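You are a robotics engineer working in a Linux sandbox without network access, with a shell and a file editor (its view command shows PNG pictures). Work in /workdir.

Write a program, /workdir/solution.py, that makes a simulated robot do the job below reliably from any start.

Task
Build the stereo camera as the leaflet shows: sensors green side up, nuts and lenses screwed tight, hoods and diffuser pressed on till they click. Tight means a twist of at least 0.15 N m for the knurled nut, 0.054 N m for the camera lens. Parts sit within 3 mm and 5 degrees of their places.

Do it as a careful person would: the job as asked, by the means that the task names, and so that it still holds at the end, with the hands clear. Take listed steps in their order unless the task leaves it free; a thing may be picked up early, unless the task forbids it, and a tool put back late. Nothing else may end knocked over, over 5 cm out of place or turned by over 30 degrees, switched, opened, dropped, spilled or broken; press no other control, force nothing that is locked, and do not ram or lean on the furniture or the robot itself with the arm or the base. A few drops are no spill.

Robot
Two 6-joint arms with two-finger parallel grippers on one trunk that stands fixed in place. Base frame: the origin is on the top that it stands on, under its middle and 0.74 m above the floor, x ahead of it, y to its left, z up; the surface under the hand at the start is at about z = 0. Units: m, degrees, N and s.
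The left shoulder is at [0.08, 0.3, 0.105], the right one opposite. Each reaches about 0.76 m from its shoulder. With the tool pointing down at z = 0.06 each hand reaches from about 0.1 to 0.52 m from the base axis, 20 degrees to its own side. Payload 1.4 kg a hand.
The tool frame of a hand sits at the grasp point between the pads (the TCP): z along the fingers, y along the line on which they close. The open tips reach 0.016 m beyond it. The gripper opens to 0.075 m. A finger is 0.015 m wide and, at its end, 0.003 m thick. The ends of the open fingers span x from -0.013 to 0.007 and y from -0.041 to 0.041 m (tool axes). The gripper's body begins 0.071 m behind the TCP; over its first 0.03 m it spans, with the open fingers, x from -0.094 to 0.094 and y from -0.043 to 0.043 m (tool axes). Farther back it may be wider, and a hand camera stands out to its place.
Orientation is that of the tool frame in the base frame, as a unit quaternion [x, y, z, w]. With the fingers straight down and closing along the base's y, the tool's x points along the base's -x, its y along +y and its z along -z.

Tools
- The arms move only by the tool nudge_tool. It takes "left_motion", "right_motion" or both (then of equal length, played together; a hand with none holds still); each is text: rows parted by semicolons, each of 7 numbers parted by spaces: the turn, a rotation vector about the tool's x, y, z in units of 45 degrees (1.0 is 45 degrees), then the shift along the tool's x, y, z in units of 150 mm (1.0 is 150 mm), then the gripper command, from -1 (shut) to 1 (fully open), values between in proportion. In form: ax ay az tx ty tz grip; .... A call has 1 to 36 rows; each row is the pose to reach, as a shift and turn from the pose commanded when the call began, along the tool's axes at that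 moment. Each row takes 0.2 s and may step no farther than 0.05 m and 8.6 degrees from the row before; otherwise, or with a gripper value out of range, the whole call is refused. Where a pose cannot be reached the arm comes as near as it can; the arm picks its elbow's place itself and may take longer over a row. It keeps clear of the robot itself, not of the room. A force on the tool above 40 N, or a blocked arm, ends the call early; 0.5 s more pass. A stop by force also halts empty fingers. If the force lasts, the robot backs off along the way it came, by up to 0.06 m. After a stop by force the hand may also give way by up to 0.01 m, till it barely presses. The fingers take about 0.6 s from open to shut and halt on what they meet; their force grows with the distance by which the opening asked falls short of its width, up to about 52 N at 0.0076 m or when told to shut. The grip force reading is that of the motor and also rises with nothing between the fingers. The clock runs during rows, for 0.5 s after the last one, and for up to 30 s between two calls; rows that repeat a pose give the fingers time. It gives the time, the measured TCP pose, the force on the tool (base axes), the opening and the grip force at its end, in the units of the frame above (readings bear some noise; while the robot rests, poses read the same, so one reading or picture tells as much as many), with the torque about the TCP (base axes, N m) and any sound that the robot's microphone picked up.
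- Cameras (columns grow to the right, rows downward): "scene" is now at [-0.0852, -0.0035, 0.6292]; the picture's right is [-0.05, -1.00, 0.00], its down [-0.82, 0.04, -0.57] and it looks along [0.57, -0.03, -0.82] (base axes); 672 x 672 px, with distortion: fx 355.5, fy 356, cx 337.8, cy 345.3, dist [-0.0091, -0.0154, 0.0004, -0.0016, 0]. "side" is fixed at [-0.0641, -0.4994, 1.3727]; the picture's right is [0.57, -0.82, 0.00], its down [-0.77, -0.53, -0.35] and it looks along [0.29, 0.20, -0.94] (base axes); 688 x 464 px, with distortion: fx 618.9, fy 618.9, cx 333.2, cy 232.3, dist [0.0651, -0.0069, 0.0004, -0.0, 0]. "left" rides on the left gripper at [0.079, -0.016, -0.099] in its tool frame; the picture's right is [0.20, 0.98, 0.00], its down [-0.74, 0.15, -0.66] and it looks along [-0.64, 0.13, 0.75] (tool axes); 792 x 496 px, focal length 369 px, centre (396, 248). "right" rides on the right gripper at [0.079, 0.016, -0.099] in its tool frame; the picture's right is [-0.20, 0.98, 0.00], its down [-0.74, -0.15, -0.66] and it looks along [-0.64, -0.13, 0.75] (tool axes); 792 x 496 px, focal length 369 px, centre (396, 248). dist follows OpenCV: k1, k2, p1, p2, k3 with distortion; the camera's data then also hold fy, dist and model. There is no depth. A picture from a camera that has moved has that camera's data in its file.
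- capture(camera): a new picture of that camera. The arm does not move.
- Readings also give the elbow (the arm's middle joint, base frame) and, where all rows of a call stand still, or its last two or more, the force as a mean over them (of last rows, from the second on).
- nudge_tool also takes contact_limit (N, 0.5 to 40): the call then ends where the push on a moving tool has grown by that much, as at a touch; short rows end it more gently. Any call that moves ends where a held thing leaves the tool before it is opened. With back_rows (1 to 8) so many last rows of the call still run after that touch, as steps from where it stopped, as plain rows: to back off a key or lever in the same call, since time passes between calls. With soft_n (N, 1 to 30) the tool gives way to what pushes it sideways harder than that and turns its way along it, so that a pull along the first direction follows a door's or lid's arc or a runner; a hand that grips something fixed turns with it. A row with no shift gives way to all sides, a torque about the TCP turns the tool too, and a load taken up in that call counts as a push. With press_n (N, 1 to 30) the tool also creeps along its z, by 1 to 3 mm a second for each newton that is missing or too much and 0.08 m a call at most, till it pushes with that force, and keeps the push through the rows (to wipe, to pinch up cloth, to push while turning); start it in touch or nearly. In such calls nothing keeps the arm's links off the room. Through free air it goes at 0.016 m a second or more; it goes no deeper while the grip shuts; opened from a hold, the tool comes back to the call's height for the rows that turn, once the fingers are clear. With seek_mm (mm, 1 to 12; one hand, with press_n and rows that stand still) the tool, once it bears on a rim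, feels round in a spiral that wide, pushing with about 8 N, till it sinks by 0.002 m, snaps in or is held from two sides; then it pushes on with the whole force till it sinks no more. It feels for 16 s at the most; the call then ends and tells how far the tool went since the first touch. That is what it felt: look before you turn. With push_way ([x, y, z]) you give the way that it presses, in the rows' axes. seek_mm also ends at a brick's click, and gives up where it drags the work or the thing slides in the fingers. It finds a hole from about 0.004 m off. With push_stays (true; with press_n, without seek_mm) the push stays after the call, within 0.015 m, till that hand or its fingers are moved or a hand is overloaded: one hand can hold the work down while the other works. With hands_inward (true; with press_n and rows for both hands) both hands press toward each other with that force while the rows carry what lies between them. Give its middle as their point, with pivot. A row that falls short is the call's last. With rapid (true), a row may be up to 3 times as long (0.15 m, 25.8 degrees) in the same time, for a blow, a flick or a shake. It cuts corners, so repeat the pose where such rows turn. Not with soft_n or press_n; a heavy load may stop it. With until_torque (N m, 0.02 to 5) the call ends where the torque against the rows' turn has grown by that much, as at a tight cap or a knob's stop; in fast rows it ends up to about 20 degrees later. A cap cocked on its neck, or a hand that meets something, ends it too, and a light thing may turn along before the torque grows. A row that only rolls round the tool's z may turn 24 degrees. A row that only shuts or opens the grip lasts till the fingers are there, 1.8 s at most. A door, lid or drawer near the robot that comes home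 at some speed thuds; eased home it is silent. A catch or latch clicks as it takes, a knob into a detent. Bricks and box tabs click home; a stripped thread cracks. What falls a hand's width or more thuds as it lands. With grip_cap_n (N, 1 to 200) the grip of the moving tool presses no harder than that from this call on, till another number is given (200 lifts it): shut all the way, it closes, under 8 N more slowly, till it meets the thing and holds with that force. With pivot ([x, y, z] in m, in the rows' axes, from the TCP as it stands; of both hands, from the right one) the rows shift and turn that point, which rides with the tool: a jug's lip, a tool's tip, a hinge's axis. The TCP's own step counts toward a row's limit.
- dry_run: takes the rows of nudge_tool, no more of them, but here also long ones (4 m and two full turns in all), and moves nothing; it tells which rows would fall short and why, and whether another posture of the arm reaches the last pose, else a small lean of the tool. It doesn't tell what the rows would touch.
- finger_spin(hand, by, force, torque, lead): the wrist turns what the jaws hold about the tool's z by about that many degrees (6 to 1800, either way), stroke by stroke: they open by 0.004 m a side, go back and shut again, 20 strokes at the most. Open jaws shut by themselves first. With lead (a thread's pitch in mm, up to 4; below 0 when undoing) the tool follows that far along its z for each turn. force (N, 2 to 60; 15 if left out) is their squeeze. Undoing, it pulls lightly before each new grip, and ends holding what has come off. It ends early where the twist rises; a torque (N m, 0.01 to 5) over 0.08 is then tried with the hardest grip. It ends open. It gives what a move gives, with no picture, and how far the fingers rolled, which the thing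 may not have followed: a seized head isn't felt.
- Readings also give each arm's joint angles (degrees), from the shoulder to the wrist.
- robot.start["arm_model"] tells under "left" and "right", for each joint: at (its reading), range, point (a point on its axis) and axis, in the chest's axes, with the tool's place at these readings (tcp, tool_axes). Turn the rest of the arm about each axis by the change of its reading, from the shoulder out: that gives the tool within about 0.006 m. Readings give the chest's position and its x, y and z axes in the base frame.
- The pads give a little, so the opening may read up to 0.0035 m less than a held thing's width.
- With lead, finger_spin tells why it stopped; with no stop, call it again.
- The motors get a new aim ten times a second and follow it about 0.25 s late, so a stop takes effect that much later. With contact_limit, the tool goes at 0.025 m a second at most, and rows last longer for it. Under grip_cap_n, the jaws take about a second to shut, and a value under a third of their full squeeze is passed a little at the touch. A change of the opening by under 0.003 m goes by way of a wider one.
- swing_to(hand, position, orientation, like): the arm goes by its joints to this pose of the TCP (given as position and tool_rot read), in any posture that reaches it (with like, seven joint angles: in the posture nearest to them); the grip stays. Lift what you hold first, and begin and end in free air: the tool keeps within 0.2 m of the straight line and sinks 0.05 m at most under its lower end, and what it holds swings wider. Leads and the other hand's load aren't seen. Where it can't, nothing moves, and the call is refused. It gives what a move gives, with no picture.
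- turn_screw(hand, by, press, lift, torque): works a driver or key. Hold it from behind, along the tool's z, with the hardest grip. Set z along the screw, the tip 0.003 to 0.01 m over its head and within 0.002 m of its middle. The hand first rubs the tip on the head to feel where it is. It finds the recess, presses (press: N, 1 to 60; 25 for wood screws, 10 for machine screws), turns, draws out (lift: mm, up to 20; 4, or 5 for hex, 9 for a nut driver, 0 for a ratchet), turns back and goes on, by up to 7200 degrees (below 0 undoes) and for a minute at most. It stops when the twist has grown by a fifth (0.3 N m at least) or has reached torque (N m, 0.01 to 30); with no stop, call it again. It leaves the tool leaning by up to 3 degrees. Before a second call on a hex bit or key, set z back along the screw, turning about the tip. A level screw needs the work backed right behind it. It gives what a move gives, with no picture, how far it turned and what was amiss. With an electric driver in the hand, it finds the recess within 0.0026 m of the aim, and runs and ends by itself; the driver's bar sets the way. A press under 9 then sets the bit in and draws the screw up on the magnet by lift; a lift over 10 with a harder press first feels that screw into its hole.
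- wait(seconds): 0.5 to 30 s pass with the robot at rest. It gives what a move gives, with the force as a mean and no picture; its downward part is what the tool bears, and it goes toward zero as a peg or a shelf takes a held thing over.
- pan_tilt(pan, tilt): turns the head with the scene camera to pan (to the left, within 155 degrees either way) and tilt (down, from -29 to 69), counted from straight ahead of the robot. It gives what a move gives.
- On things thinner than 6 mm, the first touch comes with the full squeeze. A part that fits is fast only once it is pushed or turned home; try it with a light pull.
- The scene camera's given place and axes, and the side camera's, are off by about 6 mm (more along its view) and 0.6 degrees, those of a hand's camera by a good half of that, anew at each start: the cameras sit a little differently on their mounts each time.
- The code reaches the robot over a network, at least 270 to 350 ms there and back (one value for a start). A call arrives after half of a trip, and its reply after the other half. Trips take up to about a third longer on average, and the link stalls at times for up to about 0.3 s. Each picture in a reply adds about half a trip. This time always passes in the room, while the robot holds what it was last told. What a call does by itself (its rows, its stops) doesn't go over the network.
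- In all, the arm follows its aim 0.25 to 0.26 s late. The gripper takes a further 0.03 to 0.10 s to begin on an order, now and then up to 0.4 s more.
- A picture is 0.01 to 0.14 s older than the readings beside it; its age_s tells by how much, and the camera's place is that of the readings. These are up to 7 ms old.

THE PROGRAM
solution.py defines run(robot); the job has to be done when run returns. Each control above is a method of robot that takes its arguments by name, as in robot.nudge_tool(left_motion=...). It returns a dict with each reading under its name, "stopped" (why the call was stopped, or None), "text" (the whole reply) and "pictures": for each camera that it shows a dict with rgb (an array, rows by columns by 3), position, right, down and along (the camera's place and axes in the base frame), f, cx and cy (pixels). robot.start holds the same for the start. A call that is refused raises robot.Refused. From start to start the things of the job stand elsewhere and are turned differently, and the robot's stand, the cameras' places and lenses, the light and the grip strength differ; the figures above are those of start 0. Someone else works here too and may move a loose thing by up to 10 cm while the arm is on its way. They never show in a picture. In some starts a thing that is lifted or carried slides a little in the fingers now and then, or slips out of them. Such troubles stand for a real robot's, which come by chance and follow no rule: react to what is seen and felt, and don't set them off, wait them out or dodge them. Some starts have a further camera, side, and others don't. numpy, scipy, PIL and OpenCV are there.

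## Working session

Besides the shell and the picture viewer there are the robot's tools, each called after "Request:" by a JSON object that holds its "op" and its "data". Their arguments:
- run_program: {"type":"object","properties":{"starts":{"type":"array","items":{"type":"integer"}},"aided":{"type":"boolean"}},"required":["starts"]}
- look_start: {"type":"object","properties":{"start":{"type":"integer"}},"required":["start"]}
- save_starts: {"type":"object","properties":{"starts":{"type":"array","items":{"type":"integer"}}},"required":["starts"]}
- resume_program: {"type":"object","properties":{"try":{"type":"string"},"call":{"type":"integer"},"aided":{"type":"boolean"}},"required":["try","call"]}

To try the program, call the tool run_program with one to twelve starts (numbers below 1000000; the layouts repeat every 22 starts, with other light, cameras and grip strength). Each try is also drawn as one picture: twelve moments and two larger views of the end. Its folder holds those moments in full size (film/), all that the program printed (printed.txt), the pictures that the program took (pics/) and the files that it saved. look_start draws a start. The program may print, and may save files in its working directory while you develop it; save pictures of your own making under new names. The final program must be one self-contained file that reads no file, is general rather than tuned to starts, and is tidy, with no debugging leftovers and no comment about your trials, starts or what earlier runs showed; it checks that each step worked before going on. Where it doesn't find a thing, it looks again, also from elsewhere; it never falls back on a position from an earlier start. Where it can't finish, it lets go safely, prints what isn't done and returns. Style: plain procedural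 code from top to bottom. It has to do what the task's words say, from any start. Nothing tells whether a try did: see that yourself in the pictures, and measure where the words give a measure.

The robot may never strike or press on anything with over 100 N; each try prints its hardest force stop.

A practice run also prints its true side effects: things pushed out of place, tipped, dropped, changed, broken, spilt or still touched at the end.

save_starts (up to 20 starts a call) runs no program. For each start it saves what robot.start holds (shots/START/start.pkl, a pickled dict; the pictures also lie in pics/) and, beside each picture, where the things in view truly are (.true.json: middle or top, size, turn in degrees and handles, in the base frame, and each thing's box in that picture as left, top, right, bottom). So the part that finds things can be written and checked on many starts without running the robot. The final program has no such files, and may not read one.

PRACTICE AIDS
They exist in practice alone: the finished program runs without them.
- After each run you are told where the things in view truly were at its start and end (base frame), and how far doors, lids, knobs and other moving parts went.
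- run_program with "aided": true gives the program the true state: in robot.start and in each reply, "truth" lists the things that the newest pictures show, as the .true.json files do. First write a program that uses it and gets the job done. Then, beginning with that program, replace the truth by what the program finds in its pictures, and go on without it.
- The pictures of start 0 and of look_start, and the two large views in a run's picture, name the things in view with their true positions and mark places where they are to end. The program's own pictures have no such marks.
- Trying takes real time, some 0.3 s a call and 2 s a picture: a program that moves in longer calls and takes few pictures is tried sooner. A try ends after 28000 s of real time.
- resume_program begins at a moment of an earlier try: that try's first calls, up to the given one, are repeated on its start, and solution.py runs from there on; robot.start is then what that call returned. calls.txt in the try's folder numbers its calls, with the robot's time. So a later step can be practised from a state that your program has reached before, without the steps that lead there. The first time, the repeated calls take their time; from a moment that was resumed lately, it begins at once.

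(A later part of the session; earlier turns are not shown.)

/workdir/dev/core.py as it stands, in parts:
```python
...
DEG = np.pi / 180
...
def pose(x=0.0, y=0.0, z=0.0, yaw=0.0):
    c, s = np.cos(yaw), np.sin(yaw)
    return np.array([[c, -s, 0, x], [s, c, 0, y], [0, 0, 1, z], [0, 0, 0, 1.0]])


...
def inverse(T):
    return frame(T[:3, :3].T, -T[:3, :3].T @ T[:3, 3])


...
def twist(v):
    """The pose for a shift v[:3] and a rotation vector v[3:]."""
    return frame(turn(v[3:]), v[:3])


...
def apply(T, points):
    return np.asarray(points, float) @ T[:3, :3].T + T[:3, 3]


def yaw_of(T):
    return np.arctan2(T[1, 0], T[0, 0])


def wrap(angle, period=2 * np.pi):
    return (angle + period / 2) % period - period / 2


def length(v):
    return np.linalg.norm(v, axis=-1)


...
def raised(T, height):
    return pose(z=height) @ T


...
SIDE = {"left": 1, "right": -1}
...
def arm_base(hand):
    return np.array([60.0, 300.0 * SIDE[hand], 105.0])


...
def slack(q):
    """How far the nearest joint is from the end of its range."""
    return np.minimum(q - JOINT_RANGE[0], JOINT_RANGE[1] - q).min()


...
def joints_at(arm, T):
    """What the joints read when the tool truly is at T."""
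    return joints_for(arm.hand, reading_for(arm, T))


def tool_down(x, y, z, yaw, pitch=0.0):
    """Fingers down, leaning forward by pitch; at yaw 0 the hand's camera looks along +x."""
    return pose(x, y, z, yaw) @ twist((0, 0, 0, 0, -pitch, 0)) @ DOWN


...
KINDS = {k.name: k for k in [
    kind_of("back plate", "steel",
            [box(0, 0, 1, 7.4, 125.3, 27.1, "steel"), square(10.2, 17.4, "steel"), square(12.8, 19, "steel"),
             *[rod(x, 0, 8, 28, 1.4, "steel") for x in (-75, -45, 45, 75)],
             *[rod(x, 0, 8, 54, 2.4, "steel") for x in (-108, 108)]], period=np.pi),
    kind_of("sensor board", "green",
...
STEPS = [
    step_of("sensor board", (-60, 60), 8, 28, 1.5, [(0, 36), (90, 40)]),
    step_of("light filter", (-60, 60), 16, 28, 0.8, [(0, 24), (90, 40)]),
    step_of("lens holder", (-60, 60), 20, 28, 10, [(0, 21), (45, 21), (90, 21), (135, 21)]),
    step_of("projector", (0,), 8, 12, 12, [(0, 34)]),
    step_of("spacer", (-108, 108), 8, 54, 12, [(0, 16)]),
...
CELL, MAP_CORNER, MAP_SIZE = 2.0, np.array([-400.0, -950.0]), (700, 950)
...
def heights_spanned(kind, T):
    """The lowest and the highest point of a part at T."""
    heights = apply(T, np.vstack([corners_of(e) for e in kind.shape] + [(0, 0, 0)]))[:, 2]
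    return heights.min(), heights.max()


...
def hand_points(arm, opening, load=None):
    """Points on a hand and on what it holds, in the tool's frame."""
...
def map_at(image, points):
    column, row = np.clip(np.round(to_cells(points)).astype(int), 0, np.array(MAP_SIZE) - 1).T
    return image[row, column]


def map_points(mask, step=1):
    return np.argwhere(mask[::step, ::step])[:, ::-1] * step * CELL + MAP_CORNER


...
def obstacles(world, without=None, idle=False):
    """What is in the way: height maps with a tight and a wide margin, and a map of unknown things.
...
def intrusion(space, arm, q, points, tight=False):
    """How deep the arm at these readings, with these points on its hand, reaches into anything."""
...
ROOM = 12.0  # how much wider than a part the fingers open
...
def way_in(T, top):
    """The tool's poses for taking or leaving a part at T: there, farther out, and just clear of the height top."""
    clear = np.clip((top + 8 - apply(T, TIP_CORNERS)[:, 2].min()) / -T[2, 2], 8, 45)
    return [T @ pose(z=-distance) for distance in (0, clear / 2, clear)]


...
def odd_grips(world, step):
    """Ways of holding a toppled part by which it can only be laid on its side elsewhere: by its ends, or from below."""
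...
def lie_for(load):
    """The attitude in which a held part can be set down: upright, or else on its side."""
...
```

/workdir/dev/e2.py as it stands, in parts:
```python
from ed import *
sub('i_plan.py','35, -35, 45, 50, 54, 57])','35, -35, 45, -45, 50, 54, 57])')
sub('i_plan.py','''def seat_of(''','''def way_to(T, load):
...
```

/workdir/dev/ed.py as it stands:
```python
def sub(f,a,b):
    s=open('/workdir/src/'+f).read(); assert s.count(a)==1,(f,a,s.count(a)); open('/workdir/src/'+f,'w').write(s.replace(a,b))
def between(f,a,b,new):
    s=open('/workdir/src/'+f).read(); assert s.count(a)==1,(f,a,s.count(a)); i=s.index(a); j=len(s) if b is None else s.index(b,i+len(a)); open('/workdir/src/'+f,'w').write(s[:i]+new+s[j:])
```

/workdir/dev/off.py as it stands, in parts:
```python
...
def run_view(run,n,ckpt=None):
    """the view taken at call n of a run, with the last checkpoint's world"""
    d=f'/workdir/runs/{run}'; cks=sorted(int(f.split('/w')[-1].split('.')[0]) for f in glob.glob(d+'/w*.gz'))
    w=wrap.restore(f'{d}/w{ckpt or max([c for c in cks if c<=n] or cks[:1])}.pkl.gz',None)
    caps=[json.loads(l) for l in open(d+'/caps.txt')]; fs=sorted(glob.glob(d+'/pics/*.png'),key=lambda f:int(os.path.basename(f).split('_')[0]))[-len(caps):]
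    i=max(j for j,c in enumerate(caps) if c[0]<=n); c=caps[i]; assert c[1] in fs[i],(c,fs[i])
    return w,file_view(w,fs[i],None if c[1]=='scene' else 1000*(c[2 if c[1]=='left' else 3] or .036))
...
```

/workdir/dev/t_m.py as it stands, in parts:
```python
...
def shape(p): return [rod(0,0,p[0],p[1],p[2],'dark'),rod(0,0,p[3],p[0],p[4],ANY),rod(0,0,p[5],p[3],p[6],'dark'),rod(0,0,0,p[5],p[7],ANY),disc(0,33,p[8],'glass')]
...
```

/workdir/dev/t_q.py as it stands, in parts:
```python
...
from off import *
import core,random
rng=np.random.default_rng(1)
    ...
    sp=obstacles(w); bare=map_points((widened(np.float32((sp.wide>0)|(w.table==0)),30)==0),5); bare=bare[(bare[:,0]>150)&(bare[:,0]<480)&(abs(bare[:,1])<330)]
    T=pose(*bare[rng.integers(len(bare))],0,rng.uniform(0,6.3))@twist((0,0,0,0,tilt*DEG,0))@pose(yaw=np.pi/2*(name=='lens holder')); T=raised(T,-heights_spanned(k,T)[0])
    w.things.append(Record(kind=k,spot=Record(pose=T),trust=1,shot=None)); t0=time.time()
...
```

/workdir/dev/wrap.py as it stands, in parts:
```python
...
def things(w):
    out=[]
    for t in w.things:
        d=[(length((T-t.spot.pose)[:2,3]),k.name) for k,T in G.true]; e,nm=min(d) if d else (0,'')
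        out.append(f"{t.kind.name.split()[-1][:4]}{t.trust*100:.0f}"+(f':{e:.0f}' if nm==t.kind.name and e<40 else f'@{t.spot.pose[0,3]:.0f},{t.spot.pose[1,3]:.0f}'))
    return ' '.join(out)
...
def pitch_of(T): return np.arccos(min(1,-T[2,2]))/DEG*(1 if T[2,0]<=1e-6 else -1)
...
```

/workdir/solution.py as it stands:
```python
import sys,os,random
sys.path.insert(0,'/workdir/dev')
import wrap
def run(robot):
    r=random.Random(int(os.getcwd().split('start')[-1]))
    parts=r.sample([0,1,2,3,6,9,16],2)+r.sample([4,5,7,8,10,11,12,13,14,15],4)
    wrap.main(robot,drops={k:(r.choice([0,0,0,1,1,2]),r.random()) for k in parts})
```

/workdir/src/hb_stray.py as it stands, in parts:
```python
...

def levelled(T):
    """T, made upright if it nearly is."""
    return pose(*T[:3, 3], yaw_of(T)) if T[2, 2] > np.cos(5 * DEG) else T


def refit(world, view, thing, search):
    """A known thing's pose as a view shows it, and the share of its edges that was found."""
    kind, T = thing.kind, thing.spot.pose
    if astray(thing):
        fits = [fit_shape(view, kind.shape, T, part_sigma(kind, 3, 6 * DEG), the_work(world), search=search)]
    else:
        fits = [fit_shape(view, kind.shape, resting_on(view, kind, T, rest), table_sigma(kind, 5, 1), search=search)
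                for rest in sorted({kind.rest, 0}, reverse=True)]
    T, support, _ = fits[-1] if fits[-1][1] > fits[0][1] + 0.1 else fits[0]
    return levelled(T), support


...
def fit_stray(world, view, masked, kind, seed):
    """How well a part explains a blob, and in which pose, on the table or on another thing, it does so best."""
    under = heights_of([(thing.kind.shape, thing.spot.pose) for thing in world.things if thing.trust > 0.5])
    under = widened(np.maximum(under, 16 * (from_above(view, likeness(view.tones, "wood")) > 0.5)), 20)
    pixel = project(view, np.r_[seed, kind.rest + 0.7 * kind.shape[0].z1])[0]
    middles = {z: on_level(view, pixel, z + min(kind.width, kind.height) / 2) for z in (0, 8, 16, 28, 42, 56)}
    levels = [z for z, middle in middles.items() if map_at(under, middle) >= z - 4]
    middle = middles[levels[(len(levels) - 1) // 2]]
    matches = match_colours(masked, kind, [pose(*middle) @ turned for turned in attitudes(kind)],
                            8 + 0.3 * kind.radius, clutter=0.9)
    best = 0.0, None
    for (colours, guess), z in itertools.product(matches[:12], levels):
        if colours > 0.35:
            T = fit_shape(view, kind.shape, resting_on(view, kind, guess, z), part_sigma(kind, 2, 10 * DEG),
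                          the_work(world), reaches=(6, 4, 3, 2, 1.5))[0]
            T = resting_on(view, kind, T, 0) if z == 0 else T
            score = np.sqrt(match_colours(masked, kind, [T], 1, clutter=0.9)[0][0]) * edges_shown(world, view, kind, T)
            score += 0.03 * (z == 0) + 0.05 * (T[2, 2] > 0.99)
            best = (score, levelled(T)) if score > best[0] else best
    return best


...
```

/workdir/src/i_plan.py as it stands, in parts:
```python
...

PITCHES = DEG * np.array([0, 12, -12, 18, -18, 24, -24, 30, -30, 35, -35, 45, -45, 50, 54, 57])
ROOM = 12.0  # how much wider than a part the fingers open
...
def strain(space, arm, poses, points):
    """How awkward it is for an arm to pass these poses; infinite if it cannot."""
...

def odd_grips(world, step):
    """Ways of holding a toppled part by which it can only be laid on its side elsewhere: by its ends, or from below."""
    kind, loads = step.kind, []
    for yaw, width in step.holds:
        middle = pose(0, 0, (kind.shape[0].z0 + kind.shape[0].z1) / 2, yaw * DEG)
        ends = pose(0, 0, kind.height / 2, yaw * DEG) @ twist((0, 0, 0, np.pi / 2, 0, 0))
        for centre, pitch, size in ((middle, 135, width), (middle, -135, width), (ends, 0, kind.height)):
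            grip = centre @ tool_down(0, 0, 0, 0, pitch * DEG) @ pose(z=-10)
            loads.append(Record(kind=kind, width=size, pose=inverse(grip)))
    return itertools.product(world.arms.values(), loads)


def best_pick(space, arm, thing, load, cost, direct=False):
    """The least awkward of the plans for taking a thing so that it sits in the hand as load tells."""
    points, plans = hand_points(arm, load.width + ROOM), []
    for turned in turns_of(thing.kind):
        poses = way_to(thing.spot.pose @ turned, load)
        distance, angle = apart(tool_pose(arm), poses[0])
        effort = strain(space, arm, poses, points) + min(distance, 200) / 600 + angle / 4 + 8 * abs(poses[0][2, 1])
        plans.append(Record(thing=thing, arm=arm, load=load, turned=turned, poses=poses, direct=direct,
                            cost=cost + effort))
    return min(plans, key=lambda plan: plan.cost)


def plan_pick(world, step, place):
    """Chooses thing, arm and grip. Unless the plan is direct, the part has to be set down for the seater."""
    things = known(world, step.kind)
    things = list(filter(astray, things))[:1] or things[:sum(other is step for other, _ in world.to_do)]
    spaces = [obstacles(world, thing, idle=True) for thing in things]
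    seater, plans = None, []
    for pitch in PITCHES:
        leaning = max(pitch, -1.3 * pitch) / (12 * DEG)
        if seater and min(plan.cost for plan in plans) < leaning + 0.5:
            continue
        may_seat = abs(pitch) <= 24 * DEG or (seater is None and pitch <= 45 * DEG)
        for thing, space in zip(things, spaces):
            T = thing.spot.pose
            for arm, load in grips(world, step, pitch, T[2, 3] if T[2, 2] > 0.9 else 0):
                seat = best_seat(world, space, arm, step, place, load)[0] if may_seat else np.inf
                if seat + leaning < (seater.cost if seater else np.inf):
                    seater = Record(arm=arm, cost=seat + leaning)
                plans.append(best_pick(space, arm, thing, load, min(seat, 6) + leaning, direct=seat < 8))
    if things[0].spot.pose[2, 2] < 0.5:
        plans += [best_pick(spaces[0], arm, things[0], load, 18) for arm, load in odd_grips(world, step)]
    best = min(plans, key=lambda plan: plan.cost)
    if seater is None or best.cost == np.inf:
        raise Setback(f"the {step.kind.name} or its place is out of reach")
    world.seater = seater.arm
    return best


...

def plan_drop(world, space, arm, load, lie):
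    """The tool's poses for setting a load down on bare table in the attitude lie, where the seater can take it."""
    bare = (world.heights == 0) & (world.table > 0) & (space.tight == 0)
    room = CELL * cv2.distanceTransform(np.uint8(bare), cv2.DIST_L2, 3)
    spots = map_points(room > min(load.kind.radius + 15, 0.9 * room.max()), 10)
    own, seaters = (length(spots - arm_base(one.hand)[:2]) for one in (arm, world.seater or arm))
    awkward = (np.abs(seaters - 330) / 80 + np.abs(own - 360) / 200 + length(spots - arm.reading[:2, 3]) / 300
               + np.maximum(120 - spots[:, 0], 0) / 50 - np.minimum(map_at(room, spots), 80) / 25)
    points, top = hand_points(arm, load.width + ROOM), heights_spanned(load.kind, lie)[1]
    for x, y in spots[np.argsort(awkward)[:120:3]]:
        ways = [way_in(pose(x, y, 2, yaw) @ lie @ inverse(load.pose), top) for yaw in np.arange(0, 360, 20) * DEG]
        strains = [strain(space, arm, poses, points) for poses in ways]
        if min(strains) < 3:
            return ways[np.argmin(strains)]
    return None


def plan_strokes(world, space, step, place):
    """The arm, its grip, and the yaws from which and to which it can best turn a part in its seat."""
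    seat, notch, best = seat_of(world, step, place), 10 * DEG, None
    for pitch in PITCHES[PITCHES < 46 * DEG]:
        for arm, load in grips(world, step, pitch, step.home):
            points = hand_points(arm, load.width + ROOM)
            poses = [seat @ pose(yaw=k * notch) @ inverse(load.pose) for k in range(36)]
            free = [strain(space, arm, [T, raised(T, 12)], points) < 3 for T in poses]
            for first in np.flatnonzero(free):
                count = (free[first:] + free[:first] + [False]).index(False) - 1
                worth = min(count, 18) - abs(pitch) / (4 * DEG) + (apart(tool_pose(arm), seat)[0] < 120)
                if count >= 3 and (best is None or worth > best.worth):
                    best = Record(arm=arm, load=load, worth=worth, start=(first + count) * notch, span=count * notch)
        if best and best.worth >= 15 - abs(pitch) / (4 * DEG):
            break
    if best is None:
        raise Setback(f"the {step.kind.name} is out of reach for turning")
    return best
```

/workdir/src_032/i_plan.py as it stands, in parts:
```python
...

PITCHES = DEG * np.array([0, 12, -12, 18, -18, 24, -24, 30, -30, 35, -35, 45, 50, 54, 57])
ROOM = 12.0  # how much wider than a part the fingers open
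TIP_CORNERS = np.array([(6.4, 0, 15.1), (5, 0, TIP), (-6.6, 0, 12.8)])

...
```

```bash
cd /workdir; cat src/h_survey.py
```

```text
# ---------------------------------------------------------------- keeping track of the things

def known(world, kind):
    """The things of a kind, the most trusted first."""
    return sorted((thing for thing in world.things if thing.kind.name == kind.name), key=lambda thing: -thing.trust)


def forget(world, things):
    world.things = [thing for thing in world.things if not any(thing is other for other in things)]


def miss(world, kind, T, trusted=True):
    """Notes that a part is no longer at T. If it truly was, it may now lie anywhere round there."""
    world.missed.append(Record(kind=kind, place=T[:3, 3], to_check=trusted))
    if trusted:
        np.maximum(world.heights, heights_of([([rod(0, 0, 0, 45, 110, ANY)], pose(*T[:2, 3]))]), out=world.heights)


def give_up(world, thing):
    forget(world, [thing])
    miss(world, thing.kind, thing.spot.pose, thing.trust > 0.6 and world.surveyed)


def grounded(view, one, thing):
    """The upright pose in which a detection would show as it does: as high as the thing, or else as is usual."""
    rest, middle = thing.spot.pose[2, 3] if thing else one.kind.rest, 0.7 * one.kind.shape[0].z1
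    x, y, _ = on_level(view, project(view, apply(one.pose, (0, 0, middle)))[0], rest + middle)
    return pose(x, y, rest, yaw_of(one.pose))


def facing_like(kind, T, yaw):
    """Of the poses that are alike for this kind, the one nearest to a yaw."""
    lack = wrap(yaw - yaw_of(T))
    return T @ pose(yaw=lack - (wrap(lack, kind.period) if kind.period else 0))


def pair_up(world, view, found, doubt):
    """Pairs detections with known things that lie within doubt of them and agree on a common shift."""
    pairs = [(one, thing, (grounded(view, one, thing) - thing.spot.pose)[:2, 3])
             for one in found for thing in known(world, one.kind)
             if one.thing is None and thing.shot is not view.shot and not astray(thing)]
    pairs = [pair for pair in pairs if length(pair[2]) < doubt + 3 * pair[0].grain]
    if not pairs:
        return
    shifts = np.array([shift for _, _, shift in pairs])
    agreement = np.exp(-(length(shifts[:, None] - shifts) / (8 + doubt / 4)) ** 2)
    agreement = agreement[(agreement.sum(1) - length(shifts) / (4 * doubt)).argmax()]
    for k in np.argsort(-agreement):
        one, thing, _ = pairs[k]
        if agreement[k] > 0.1 and one.thing is None and thing.shot is not view.shot:
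            one.thing, thing.shot = thing, view.shot
            one.pose = facing_like(one.kind, one.pose, yaw_of(thing.spot.pose))
            add_sighting(world, view, thing, one.pose)
    before = view.pose
    calibrate(world)
    place_camera(view, camera_motion(view.shot)[0])
    for one in found:
        one.pose = view.pose @ inverse(before) @ one.pose


def take_note(world, view, one):
    """Lets a detection improve the thing that it shows, or enter as a new thing in place of its rivals."""
    T, trust, thing = grounded(view, one, one.thing), one.score - 0.1 * one.grain, one.thing
    if thing and length((T - thing.spot.pose)[:2, 3]) < 3 + 2 * one.grain:
        if trust > thing.trust and one.kind.radius < 50:
            thing.spot.pose = pose(*thing.spot.pose[:3, 3], yaw_of(T))
        thing.trust = max(thing.trust, trust)
        return
    if trust < 0.48 and any(gone.kind is one.kind and length(gone.place - T[:3, 3]) < 30 for gone in world.missed):
        return
    rivals = [other for other in world.things if other is thing or overlap(one.kind, T, other.kind, other.spot.pose)
              or (other.kind.name == one.kind.name and one.kind.radius > 50)]
    if all(trust > other.trust or other.kind.name == one.kind.name for other in rivals):
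        forget(world, rivals)
        world.things.append(Record(kind=one.kind, spot=Record(pose=T), trust=trust, shot=view.shot))
        add_sighting(world, view, world.things[-1], one.pose)


def find_plate(world, view, kind, doubt):
    """Detections of a plate: followed from where it is known to be, or else looked for afresh."""
    def fitted(poses, share):
        for T in poses:
            pixels, depth = project(view, apply(T, np.linspace((-120, 0, 5), (120, 0, 5), 13)))
            if np.mean(in_picture(view, pixels) & (depth > 50)) > share:
                T, support, _ = fit_shape(view, kind.shape, T, (6, 6, 3, DEG, DEG, 3 * DEG),
                                          search=int(doubt), reaches=(6, 4, 3, 2, 1.5))
                if support > 0.62:
                    return [Record(kind=kind, pose=T, score=support, thing=None, grain=depth.mean() / view.f)]
        return []

    if any(astray(thing) for thing in known(world, kind)):
        return []
    last = [thing.spot.pose for thing in known(world, kind)]
    return fitted(last, 0.35) or fitted([facing_like(kind, one.pose, yaw_of(last[0]) if last else world.work_yaw)
                                         for one in detect(view, [kind]) if one.colours > 0.45], 0.6)


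def shows_table(view, thing):
    """Whether a view shows bare table where the thing should stand."""
    body = thing.kind.shape[0]
    pixels, depth = project(view, apply(thing.spot.pose, rim(body, (body.z0 + body.z1) / 2, -2)))
    return (depth.min() > 50 and in_picture(view, pixels).all()
            and likeness(cv2.remap(view.tones, np.float32(pixels[None]), None, cv2.INTER_LINEAR), "table").mean() > 0.85)


def on_work(world, view, one):
    """Whether a detection is only a part that is built in already."""
    middle = apply(one.pose, [(0, 0, one.kind.height / 2)])
    return any(hidden(work.kind.shape, apply(inverse(work.spot.pose), view.pose[:3, 3]),
                      apply(inverse(work.spot.pose), middle), 2)[0] for work in known(world, world.work_kind))


def observe(world, view, around=None, doubts=(12,)):
    """Brings things, calibration and maps up to date with a view.

    doubts tell how far off the view may be at first. False if it shows too little to go by.
    """
    kinds = list({step.kind.name: step.kind for step, _ in world.to_do}.values())
    if any(arm.load for arm in world.arms.values()):
        kinds = []
    found = [one for one in detect(cover(world, view), [kind for kind in kinds if kind.radius < 50], around)
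             if one.score > 0.55 and not on_work(world, view, one)]
    for doubt in doubts:
        pair_up(world, view, found, doubt)
    if doubts[0] > 12 and view.shot.owner.hand and sum(one.thing is not None for one in found) < 2:
        return False
    for kind in [world.work_kind] + [kind for kind in kinds if kind.radius > 50]:
        found += find_plate(world, view, kind, 12)
    pair_up(world, view, found, 12)
    for one in found:
        take_note(world, view, one)
    for thing in world.things:
        if thing.shot is not view.shot and shows_table(view, thing):
            give_up(world, thing)
    if world.surveyed or view.shot.owner is world.head:
        carve(world, view)
    return True


def head_views(world, pans=(0, 50, -50)):
    views = []
    for pan in pans:
        note(world, world.robot.pan_tilt(pan=pan, tilt=58))
        views.append(look(world, world.head))
    return views


def look_round(world, pans=(0, 50, -50)):
    for view in head_views(world, pans):
        observe(world, view)


def look_at_room(world):
    """Maps the table, the wall and the leaflet anew with the head's camera; returns its views."""
    views, world.leaflet = head_views(world), None
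    for view in views:
        carve(world, cover(world, view))
    map_room(world, views)
    return views


def look_behind_arms(world):
    """Leans the arms forward and looks at what they hid; returns the photos."""
    photos = []
    for arm in world.arms.values():
        with suppress(NoWay):
            park(world, arm, (-25, -10, 5, -40), lean=25)
        view, = head_views(world, [55 * SIDE[arm.hand]])
        observe(world, view)
        photos.append(view.photo)
        park(world, arm)
    return photos


def look_from_aside(world, arm, targets, taken):
    """Takes a hand to a posture, unlike those taken, from which its camera sees many targets; returns which."""
    random, points, choices = np.random.default_rng(len(taken)), hand_points(arm, 75), []
    space, view = obstacles(world), Record(**vars(arm.blank))
    for _ in range(600):
        bearing, radius, z, roll, pitch = random.uniform((-2.3, 130, 95, -1.7, 0), (2.3, 560, 170, 1.7, 0.6))
        x, y, _ = arm_base(arm.hand) + radius * about(2, bearing)[:, 0]
        T = leaned(arm.hand, tool_down(x, y, z, bearing + roll), pitch * random.integers(2))
        q = joints_for(arm.hand, T)
        if slack(q) > 8 * DEG:
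            place_camera(view, T @ arm.mount)
            pixels, depth = project(view, targets)
            worth = in_picture(view, pixels) * (depth > 60) * np.minimum(1, 280 / np.maximum(depth, 1)) ** 2
            novelty = min([1.2] + [length((q - other) * (1, 1, 1, 1, 1, 0.6)) for other in taken])
            choices.append((np.sqrt(worth.sum()) * novelty, T, worth > 0.4))
    for _, T, in_view in sorted(choices, key=lambda choice: -choice[0]):
        q = joints_at(arm, T)
        if slack(q) > 0 and intrusion(space, arm, q, points) <= (0 if world.surveyed else -12):
            taken.append(q)
            travel(world, space, arm, q, 75)
            return in_view
    raise NoWay("there is no place to look from")


def calibrate_arm(world, arm):
    """Looks at the things from several sides, to learn where the hand and its camera truly are; returns the photos."""
    set_opening(world, arm, 75)
    view, taken, photos, mounted = look(world, arm), [], [], False
    arm.blank = Record(f=view.f, centre=view.centre, covered=view.covered)
    for _ in range(10):
        targets = np.vstack([apply(thing.spot.pose, [(x, 0, 10)]) for thing in world.things
                             for x in ((-100, 0, 100) if thing.kind.radius > 50 else (0,))])
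        with suppress(NoWay):
            look_from_aside(world, arm, targets, taken)
            view = look(world, arm)
            mounted = mounted or calibrate_mount(arm, view)
            if observe(world, refresh(view), doubts=((70, 30, 12), (35, 12), (20, 12))[min(len(photos), 2)]):
                photos.append(view.photo)
        if len(photos) == 5:
            break
    park(world, arm)
    return photos


def look_into_shadows(world, arm):
    """Looks at the places next to parts, on an arm's side, that no picture has shown to be free."""
    taken = []
    for _ in range(3):
        places = map_points(obstacles(world).unknown > 45, 4)
        gaps = length(places[:, None] - [thing.spot.pose[:2, 3] for thing in world.things]).min(1)
        places = places[(gaps < 50) & (SIDE[arm.hand] * places[:, 1] > 0)]
        if len(places) > 4:
            with suppress(NoWay):
                look_from_aside(world, arm, np.c_[places, np.full(len(places), 10)], taken)
                observe(world, look(world, arm))
    park(world, arm)


def survey(world):
    """Finds the things and what stands round them, and calibrates head and arms."""
    look_at_room(world)
    for arm in world.arms.values():
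        above = [within_reach(arm, raised(arm.command, z)) for z in np.arange(10, 320 - arm.command[2, 3], 30)]
        follow(world, arm, [T for T in above if T is not None])
    for arm in world.arms.values():
        park(world, arm)
    for view in look_at_room(world):
        observe(world, refresh(view), doubts=(35, 12))
    photos = look_behind_arms(world) + [photo for arm in world.arms.values() for photo in calibrate_arm(world, arm)]
    world.heights = new_map(TALL)
    for photo in photos:
        carve(world, cover(world, develop(photo)))
    for view in look_at_room(world):
        observe(world, refresh(view))
    world.surveyed = True
    for arm in world.arms.values():
        look_into_shadows(world, arm)
```

```bash
cd /workdir/dev; cat off.py; cat ed.py; cat build.py; cat > t_q2.py <<'E'
from off import *
import core
w,v=run_view('032_start34',419)
sp=obstacles(w,idle=True)
for name in ('nut','diffuser','lens'):
  k=KINDS[name]; st=[s for s in STEPS if s.kind is k][0]
  for arm,load in odd_grips(w,st):
    lie=lie_for(load); pts=hand_points(arm,load.width+ROOM); out=[]
    for yaw in np.arange(0,360,20)*DEG:
        poses=way_in(pose(350,-50*SIDE[arm.hand]+SIDE[arm.hand]*200,2,yaw)@lie@inverse(load.pose),heights_spanned(k,lie)[1])
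        qs=[joints_at(arm,T) for T in poses]
        out.append(f'{min(slack(q) for q in qs)/DEG:.0f}/{max(intrusion(sp,arm,q,pts,True) for q in qs):.0f}')
    print(name,arm.hand,load.width,f'{wrap.pitch_of(poses[0]):.0f} z{poses[0][2,3]:.0f} low {apply(poses[0],pts)[:,2].min():.1f}',' '.join(out))
E
python t_q2.py
```

```text
"""offline helpers"""
from dv import *
import json,glob
from sheet import sheet
class Fake:
    def __init__(s,start): s.start=start
    def capture(s,camera): return {'pictures':s.start['pictures']}
def start_world(n):
    d=pickle.load(open(f'/workdir/shots/{n}/start.pkl','rb')); w=new_world(Fake(d)); return w
def truths(n):
    out={}
    for f in glob.glob(f'/workdir/shots/{n}/pics/*.true.json'):
        for t in json.load(open(f))['things']: out[(t['name'],tuple(t['centre']))]=t
    return list(out.values())
class FileBot:
    def __init__(s,png): s.png=png
    def capture(s,camera):
        d=json.load(open(s.png[:-4]+'.json')); d['rgb']=cv2.imread(s.png)[:,:,::-1].copy(); return {'pictures':{camera:d}}
def file_view(w,png,opening=None):
    name=png[:-4].split('_')[-1]; w.robot=FileBot(png); o=w.head if name=='scene' else w.arms[name]
    if opening is not None: o.opening=opening
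    return look(w,o)
class Ideal(Fake):
    def __init__(s,start):
        s.start=start; s.r={k:v for k,v in start.items() if k!='pictures'}; s.r['stopped']=None; s.rows=0
    def pan_tilt(s,**k): return s.r
    def nudge_tool(s,**k):
        h='left' if 'left_motion' in k else 'right'; rows=np.array([list(map(float,r.split())) for r in k[h+'_motion'].split(';')]); s.rows+=len(rows)
        T=frame(Rotation.from_quat(s.r[h+'_tool_rot']).as_matrix(),1000*np.array(s.r[h+'_position']))@twist(np.r_[rows[-1,3:6]*150,rows[-1,:3]*45*DEG])
        s.r[h+'_tool_rot']=Rotation.from_matrix(T[:3,:3]).as_quat(); s.r[h+'_position']=T[:3,3]/1000; s.r[h+'_opening']=(rows[-1,6]+1)*.0375; return s.r
def draw_map(w,space=None,extra=()):
    space=space or obstacles(w); im=np.zeros((*w.heights.shape,3),np.uint8); h=w.heights*w.table
    im[w.table>0]=(70,110,140); im[h>0]=(120,120,0); im[h>20]=(170,170,0); im[h>45]=(230,140,0); im[space.tight>0]=(255,255,255); im[space.tight>=60]=(255,120,120); im[space.tight>=130]=(255,0,0)
    P=np.c_[map_points(np.ones_like(w.table),1),np.full(h.size,20),np.ones(h.size)]
    for f in w.solids: m=((P@f.T).max(1)<0).reshape(h.shape); im[m]//=np.uint8([1,3,1]); im[m,2]=200
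    for k,T in getattr(w,'true',[]):
        if not any(t.kind.name==k.name and length((t.spot.pose-T)[:2,3])<8 for t in w.things): cv2.circle(im,tuple(to_cells(T[:2,3]).astype(int)),12,(0,255,0),2)
    im=np.ascontiguousarray(im.transpose(1,0,2)[::-1,::-1]); return im[30:680,130:820]
def surveyed(s):
    d=sorted(glob.glob(f'/workdir/runs/*_start{s}/out.txt')); d=[os.path.dirname(x) for x in d if 'surveyed' in open(x).read()][-1]
    n=min(int(f.split('/w')[-1].split('.')[0]) for f in glob.glob(d+'/w*.gz')); return wrap.restore(f'{d}/w{n}.pkl.gz',None)
import wrap
def run_view(run,n,ckpt=None):
    """the view taken at call n of a run, with the last checkpoint's world"""
    d=f'/workdir/runs/{run}'; cks=sorted(int(f.split('/w')[-1].split('.')[0]) for f in glob.glob(d+'/w*.gz'))
    w=wrap.restore(f'{d}/w{ckpt or max([c for c in cks if c<=n] or cks[:1])}.pkl.gz',None)
    caps=[json.loads(l) for l in open(d+'/caps.txt')]; fs=sorted(glob.glob(d+'/pics/*.png'),key=lambda f:int(os.path.basename(f).split('_')[0]))[-len(caps):]
    i=max(j for j,c in enumerate(caps) if c[0]<=n); c=caps[i]; assert c[1] in fs[i],(c,fs[i])
    return w,file_view(w,fs[i],None if c[1]=='scene' else 1000*(c[2 if c[1]=='left' else 3] or .036))
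import os
def fits_of(run):
    out=[]; f=open(f'/workdir/runs/{run}/fits.pkl','rb')
    while True:
        try: out.append(pickle.load(f))
        except Exception: return out
def pic_file(run,n,cache={}):
    if run not in cache:
        d=f'/workdir/runs/{run}'; caps=[json.loads(l) for l in open(d+'/caps.txt')]
        fs=sorted(glob.glob(d+'/pics/*.png'),key=lambda f:int(os.path.basename(f).split('_')[0]))[-len(caps):]
        cache[run]={c[0]:f for c,f in zip(caps,fs)}
    return cache[run][n]
def fit_view(run,f):
    png=pic_file(run,f['n']); d=json.load(open(png[:-4]+'.json')); rgb=cv2.imread(png)[:,:,::-1].copy()
    v=Record(rgb=rgb,f=d['f'],centre=np.array([d['cx'],d['cy']])-.5,smooth=cv2.GaussianBlur(np.sqrt(rgb.astype(np.float32)+8)*16,(0,0),.7),tool=f['tool'],opening=f['opening'])
    place_camera(v,f['pose']); v.covered=gripper_mask(v,v.tool,v.opening); return v
def sub(f,a,b):
    s=open('/workdir/src/'+f).read(); assert s.count(a)==1,(f,a,s.count(a)); open('/workdir/src/'+f,'w').write(s.replace(a,b))
def between(f,a,b,new):
    s=open('/workdir/src/'+f).read(); assert s.count(a)==1,(f,a,s.count(a)); i=s.index(a); j=len(s) if b is None else s.index(b,i+len(a)); open('/workdir/src/'+f,'w').write(s[:i]+new+s[j:])
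import glob,sys
src=''.join(open(f).read() for f in sorted(glob.glob('/workdir/src/*.py')))
open('/workdir/dev/core.py','w').write(src)
if len(sys.argv)>1: open('/workdir/solution.py','w').write(src)
nut left 24 45 z21 low 5.6 31/-6 40/-6 30/-6 5/-6 -16/-6 -31/-6 -44/-6 -55/-6 -62/1 -51/33 -39/55 -24/50 -4/8 22/-6 41/-6 32/-6 26/-6 26/-6
nut left 24 -45 z21 low -10.0 -27/10 3/10 32/10 18/10 0/10 -15/10 -31/10 -43/18 -43/24 -42/45 -18/65 -3/83 15/72 35/31 11/10 -19/10 -47/10 -54/10
nut left 15 0 z24 low 8.5 28/-9 27/-9 27/-9 27/-9 27/-9 28/-6 29/-6 29/-9 28/-9 7/-9 -16/-9 -38/-9 -62/-9 -43/-9 -21/-9 0/-9 20/-9 29/-9
nut right 24 45 z21 low 5.6 30/7 26/1 27/-1 33/1 42/1 21/7 -4/10 -23/11 -38/13 -50/11 -61/8 -57/5 -45/-6 -32/2 -16/11 5/18 32/11 39/10
nut right 24 -45 z21 low -10.0 -28/33 -55/33 -47/21 -19/21 11/28 29/28 8/28 -9/42 -25/35 -42/30 -43/26 -43/30 -37/18 -19/25 -2/41 16/39 30/53 1/33
nut right 15 0 z24 low 8.5 7/-2 26/7 25/7 24/7 23/4 23/-2 23/-4 23/-9 24/-9 25/-9 26/10 20/10 -1/10 -24/7 -47/0 -58/-6 -36/-9 -14/-2
diffuser left 24.2 45 z21 low 5.7 30/-6 40/-6 29/-6 4/-6 -16/-6 -32/-6 -44/-6 -55/-6 -62/3 -51/36 -39/58 -24/52 -5/7 21/-6 41/-6 31/-6 26/-6 25/-6
diffuser left 24.2 -45 z21 low -9.9 -26/9 4/9 33/9 17/9 -1/9 -17/9 -41/9 -43/18 -43/24 -42/46 -19/68 -3/86 14/74 34/28 12/9 -18/9 -47/9 -54/9
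diffuser left 12.2 0 z24 low 8.6 28/-9 27/-9 27/-9 27/-9 27/-9 28/-7 29/-7 29/-9 28/-9 7/-9 -15/-9 -38/-9 -61/-9 -44/-9 -21/-9 -0/-9 20/-9 29/-9
diffuser right 24.2 45 z21 low 5.7 30/2 25/1 26/-6 33/-3 42/1 20/5 -4/9 -23/6 -38/8 -50/6 -61/-6 -57/3 -45/-6 -33/-6 -17/10 4/13 31/6 39/5
diffuser right 24.2 -45 z21 low -9.9 -28/32 -55/32 -46/14 -18/14 13/28 28/28 8/28 -10/42 -27/30 -42/30 -43/34 -43/30 -41/17 -20/17 -3/41 15/41 31/53 2/32
diffuser right 12.2 0 z24 low 8.6 7/-2 26/6 25/-2 24/4 23/-2 23/-3 23/-4 23/-9 24/-9 25/-9 26/10 20/0 -1/7 -23/0 -46/0 -59/-6 -36/-9 -14/-2
lens left 28 45 z23 low 7.3 33/-8 41/-8 33/-8 7/-8 -14/-8 -30/-8 -43/-8 -55/-8 -62/-4 -51/25 -38/44 -22/47 -2/9 25/-8 42/-8 34/-8 29/-8 29/-8
lens left 28 -45 z23 low -8.3 -29/8 -1/8 28/8 19/8 1/8 -13/8 -26/8 -43/16 -43/17 -28/30 -15/54 -1/71 16/70 36/38 7/8 -22/8 -49/8 -55/8
lens left 33 0 z26 low 10.2 27/-11 26/-10 26/-10 26/-11 27/-4 27/2 28/-3 29/-11 28/-11 6/-11 -17/-11 -40/-11 -63/-11 -42/-11 -20/-11 1/-11 20/-11 27/-11
lens right 28 45 z23 low 7.3 32/12 28/12 29/3 35/10 43/12 24/12 -1/8 -21/11 -37/11 -49/11 -61/11 -56/11 -45/11 -31/11 -14/11 8/16 35/11 40/12
lens right 28 -45 z23 low -8.3 -31/31 -56/31 -48/27 -22/27 8/27 30/27 10/27 -7/27 -22/48 -37/15 -43/18 -43/26 -31/9 -16/15 -1/25 17/24 27/39 -3/31
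lens right 33 0 z26 low 10.2 8/9 24/9 23/9 23/17 22/8 22/-3 22/-3 23/-11 24/-11 25/8 26/8 20/8 -2/8 -25/12 -48/8 -57/-1 -34/-11 -13/-3
```

```bash
cd /workdir/dev; grep -n "def heights_spanned" -A8 ../src/*.py; grep -n "def astray" -A5 ../src/*.py; cat > e1.py <<'E'
from ed import *
sub('i_plan.py',"35, -35, 45, -45, 50, 54, 57])","35, -35, 45, 50, 54, 57])\nRIGHTING = (-40, -45, 57, 62)  # pitches of the grips that take a part lying on its side and can stand it up\nMOVING = (90, -90, 110, -110, 72, -72, -130, 148)  # of those that can only lay a toppled part on its side")
between('i_plan.py',"def odd_grips(","def best_pick(",'''def odd_grips(world, step, pitches):
    """Each arm with each way of holding a toppled part: round its body at these pitches, or else by its ends."""
    kind, body = step.kind, max(step.kind.shape[:4], key=lambda e: e.z1 - e.z0)
    ends = pose(0, 0, kind.height / 2) @ twist((0, 0, 0, np.pi / 2, 0, 0))
    holds = [(ends, 0, kind.height)] * (pitches is MOVING)
    for (yaw, width), pitch in itertools.product(step.holds, pitches):
        height = max(body.z1 - 8, 0.7 * body.z1) if abs(pitch) < 70 else (body.z0 + body.z1) / 2
        holds.append((pose(0, 0, height, yaw * DEG), pitch * DEG, width))
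    return [(arm, Record(kind=kind, width=width, pose=inverse(centre @ tool_down(0, 0, 0, 0, pitch) @ pose(z=-10))))
            for arm in world.arms.values() for centre, pitch, width in holds]


''')
sub('i_plan.py',"""        effort = strain(space, arm, poses, points) + min(distance, 200) / 600 + angle / 4 + 8 * abs(poses[0][2, 1])
""","""        effort = strain(space, arm, poses, points) if abs(poses[0][2, 1]) < 0.6 else np.inf
        effort += min(distance, 200) / 600 + angle / 4 + 8 * abs(poses[0][2, 1])
""")
sub('i_plan.py',"""        plans += [best_pick(spaces[0], arm, things[0], load, 18) for arm, load in odd_grips(world, step)]
""","""        plans += [best_pick(spaces[0], arm, things[0], load, cost)
                  for pitches, cost in ((RIGHTING, 9), (MOVING, 16)) for arm, load in odd_grips(world, step, pitches)]
""")
between('i_plan.py',"def plan_drop(","def plan_strokes(",'''def resting_grip(arm, load, lie):
    """The tool's pose that holds a part on the table in the attitude lie, or so near it that it falls into it."""
    grip, points = lie @ inverse(load.pose), hand_points(arm, load.width + ROOM)
    for lean in np.arange(0, 13, 2) * DEG:
        T = grip @ twist((0, 0, 0, 0, -lean * np.sign(grip[2, 0]), 0))
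        T = raised(T, -heights_spanned(load.kind, T @ load.pose)[0])
        if apply(T, points[points[:, 2] < -20])[:, 2].min() > 6:
            break
    return T


def can_right(world, space, kind, T):
    """Whether a part that lies on its side at T can be stood up."""
    thing = Record(kind=kind, spot=Record(pose=levelled(kind, T)))
    return any(best_pick(space, arm, thing, load, 0).cost < 3
               for arm, load in odd_grips(world, world.to_do[0][0], RIGHTING[::2]))


def plan_drop(world, space, arm, load, lie):
    """The tool's poses for setting a load down on bare table in the attitude lie, where it can be taken as needed."""
    bare = (world.heights == 0) & (world.table > 0) & (space.tight == 0)
    room = CELL * cv2.distanceTransform(np.uint8(bare), cv2.DIST_L2, 3)
    spots = map_points(room > min(load.kind.radius + 15, 0.9 * room.max()), 10)
    own, seaters = (length(spots - arm_base(one.hand)[:2]) for one in (arm, world.seater or arm))
    awkward = (np.abs(seaters - 330) / 80 + np.abs(own - 360) / 200 + length(spots - arm.reading[:2, 3]) / 300
               + np.maximum(120 - spots[:, 0], 0) / 50 - np.minimum(map_at(room, spots), 80) / 25)
    points, top = hand_points(arm, load.width + ROOM), heights_spanned(load.kind, lie)[1]
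    grip, best = resting_grip(arm, load, lie), None
    for x, y in spots[np.argsort(awkward)[:450:3]]:
        places = [pose(x, y, 0, yaw) for yaw in np.arange(0, 360, 20) * DEG]
        ways = [way_in(raised(place @ grip, 2), top) for place in places]
        strains = [strain(space, arm, poses, points) for poses in ways]
        for k in np.argsort(strains):
            if strains[k] < 3:
                best = best or ways[k]
                if lie[2, 2] > 0.9 or can_right(world, space, load.kind, places[k] @ lie):
                    return ways[k]
    return best


''')
between('hb_stray.py',"def levelled(","def refit(",'''def levelled(kind, T):
    """T, made upright if it nearly is; a round part that is tilted is turned about itself till its y axis is level."""
    if T[2, 2] > np.cos(5 * DEG):
        return pose(*T[:3, 3], yaw_of(T))
    return T if kind.period else T @ pose(yaw=np.arctan2(T[2, 1], T[2, 0]))


''')
sub('hb_stray.py',"return levelled(T), support","return levelled(kind, T), support")
sub('hb_stray.py',"(score, levelled(T))","(score, levelled(kind, T))")
E
python e1.py; python build.py; sed -i 's/T=raised(T,-heights_spanned(k,T)\[0\])/T=levelled(k,raised(T,-heights_spanned(k,T)[0]))/; s/f.drop pitch {wrap.pitch_of(d\[0\]):.0f}./f"drop pitch {wrap.pitch_of(d[0]):.0f} part tilt {np.arccos((d[0]@p.load.pose)[2,2])\/DEG:.0f} at {f1(d[0][:3,3])}"/; s/^import core,random/import core,random\nfrom wrap import f1/; s/(.032_start22.,593)/("032_start23",300)/' t_q.py; python t_q.py
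```

```text
../src/f_detect.py:63:def heights_spanned(kind, T):
../src/f_detect.py-64-    """The lowest and the highest point of a part at T."""
../src/f_detect.py-65-    heights = apply(T, np.vstack([corners_of(e) for e in kind.shape] + [(0, 0, 0)]))[:, 2]
../src/f_detect.py-66-    return heights.min(), heights.max()
../src/f_detect.py-67-
../src/f_detect.py-68-
../src/f_detect.py-69-def painted(view, shape, T, size):
../src/f_detect.py-70-    """The shape's silhouette in a square view, and the part of it that has each colour."""
../src/f_detect.py-71-    names = [ANY, *COLOURS]
../src/f_detect.py:222:def astray(thing):
../src/f_detect.py-223-    """Whether a thing does not stand the way such things are laid out."""
../src/f_detect.py-224-    return thing.spot.pose[2, 2] < 0.995 or abs(thing.spot.pose[2, 3] - thing.kind.rest) > 3
../src/f_detect.py-225-
../src/f_detect.py-226-
../src/f_detect.py-227-def cover(world, view):
lens 90 [470. 160.] the lens or its place is out of reach
spacer 90 [280. 180.] left cost 12.2 w16 world pitch -31 tcp z 19.0 False lie 1 drop pitch 54 part tilt 8 at (333.2 75.7 29.8) 1.2s
lens holder 90 [400. 270.] left cost 10.1 w21 world pitch -28 tcp z 19.3 False lie 1 drop pitch 52 part tilt 10 at (332.4 74.4 26.4) 0.5s
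hood 90 [280. 310.] right cost 16.8 w36 world pitch 45 tcp z 28.5 False lie 0 drop pitch 0 part tilt 90 at (343.1 -452.3 33.5) 1.4s
nut 180 [290.  60.] left cost 16.6 w24 world pitch 50 tcp z 15.4 False lie 0 drop pitch -34 part tilt 96 at (319.4 126.4 22.7) 1.6s
nut 35 [280. 270.] left cost 1.0 w24 world pitch 35 tcp z 20.3 True lie 1 None 0.2s
projector 90 [ 300. -290.] right cost 9.9 w34 world pitch -28 tcp z 25.8 False lie 1 drop pitch 54 part tilt 8 at (333.2 -464.3 27.5) 0.3s
diffuser 90 [ 210. -310.] right cost 16.8 w24.2 world pitch -20 tcp z 21.5 False lie 0 drop pitch -20 part tilt 90 at (337.9 -471.7 23.5) 1.2s
diffuser 180 [350. 270.] right cost 16.7 w24.2 world pitch 50 tcp z 15.4 False lie 0 drop pitch -34 part tilt 96 at (319.8 -490.3 23.0) 1.3s
light filter 0 [460. 100.] left cost 2.0 w24 world pitch 0 tcp z 16.3 True lie 1 None 0.1s
front plate 0 [ 280. -270.] right cost 1.0 w55.6 world pitch 0 tcp z 16.3 True lie 1 None 0.0s
lens 180 [180. 160.] left cost 16.6 w28 world pitch -32 tcp z 18.2 False lie 0 drop pitch 50 part tilt 98 at (351.3 60.5 23.1) 1.6s
lens 90 [350.  60.] left cost 10.0 w28 world pitch 45 tcp z 20.8 False lie 1 drop pitch -41 part tilt 4 at (253.4 572.4 34.6) 1.4s
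spacer 90 [ 270. -270.] right cost 9.9 w16 world pitch -28 tcp z 16.7 False lie 1 drop pitch 54 part tilt 8 at (215.6 2.4 29.8) 1.2s
lens holder 90 [ 400. -310.] right cost 9.5 w21 world pitch 50 tcp z 16.9 False lie 1 drop pitch -38 part tilt 2 at (213.7 11.1 27.0) 0.4s
hood 90 [ 230. -250.] right cost 16.6 w42.8 world pitch 20 tcp z 30.8 False lie 0 drop pitch 20 part tilt 90 at (231.2 19.4 32.8) 1.2s
nut 180 [200. -10.] left cost 16.7 w24 world pitch 50 tcp z 15.4 False lie 0 drop pitch -34 part tilt 96 at (262.8 567.7 22.7) 1.2s
nut 35 [450. 270.] left cost 0.5 w24 world pitch 35 tcp z 20.3 True lie 1 None 0.1s
projector 90 [350.  70.] left cost 11.1 w34 world pitch 45 tcp z 24.1 False lie 1 drop pitch -39 part tilt 6 at (253.4 572.4 28.9) 0.3s
diffuser 90 [ 230. -250.] right cost 10.4 w24.2 world pitch -28 tcp z 20.9 False lie 1 drop pitch 50 part tilt 12 at (215.6 2.4 19.3) 1.0s
diffuser 180 [ 240. -210.] right cost 16.6 w24.2 world pitch 50 tcp z 15.4 False lie 0 drop pitch -34 part tilt 96 at (219.7 10.1 23.0) 1.0s
light filter 0 [ 170. -170.] left cost 2.3 w40 world pitch 12 tcp z 17.0 True lie 1 None 0.1s
front plate 0 [ 460. -200.] right cost 6.9 w55.6 world pitch 0 tcp z 16.3 False lie 1 None 0.2s
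lens 180 [240. -20.] right cost 16.7 w28 world pitch 50 tcp z 16.2 False lie 0 drop pitch -36 part tilt 94 at (235.8 4.2 24.2) 1.2s/workdir/dev/core.py:1722: RuntimeWarning: divide by zero encountered in scalar divide
  clear = np.clip((top + 8 - apply(T, TIP_CORNERS)[:, 2].min()) / -T[2, 2], 8, 45)
```

```bash
cd /workdir/dev; python - <<'E'
from ed import *
sub('i_plan.py',"/ -T[2, 2], 8, 45)","/ max(-T[2, 2], 0.3), 8, 45)")
E
python build.py; df -h /workdir | tail -1; du -sh /workdir/runs
```

```text
/dev/vda        252G  5.1G   77G   7% /
2.8G	/workdir/runs
```

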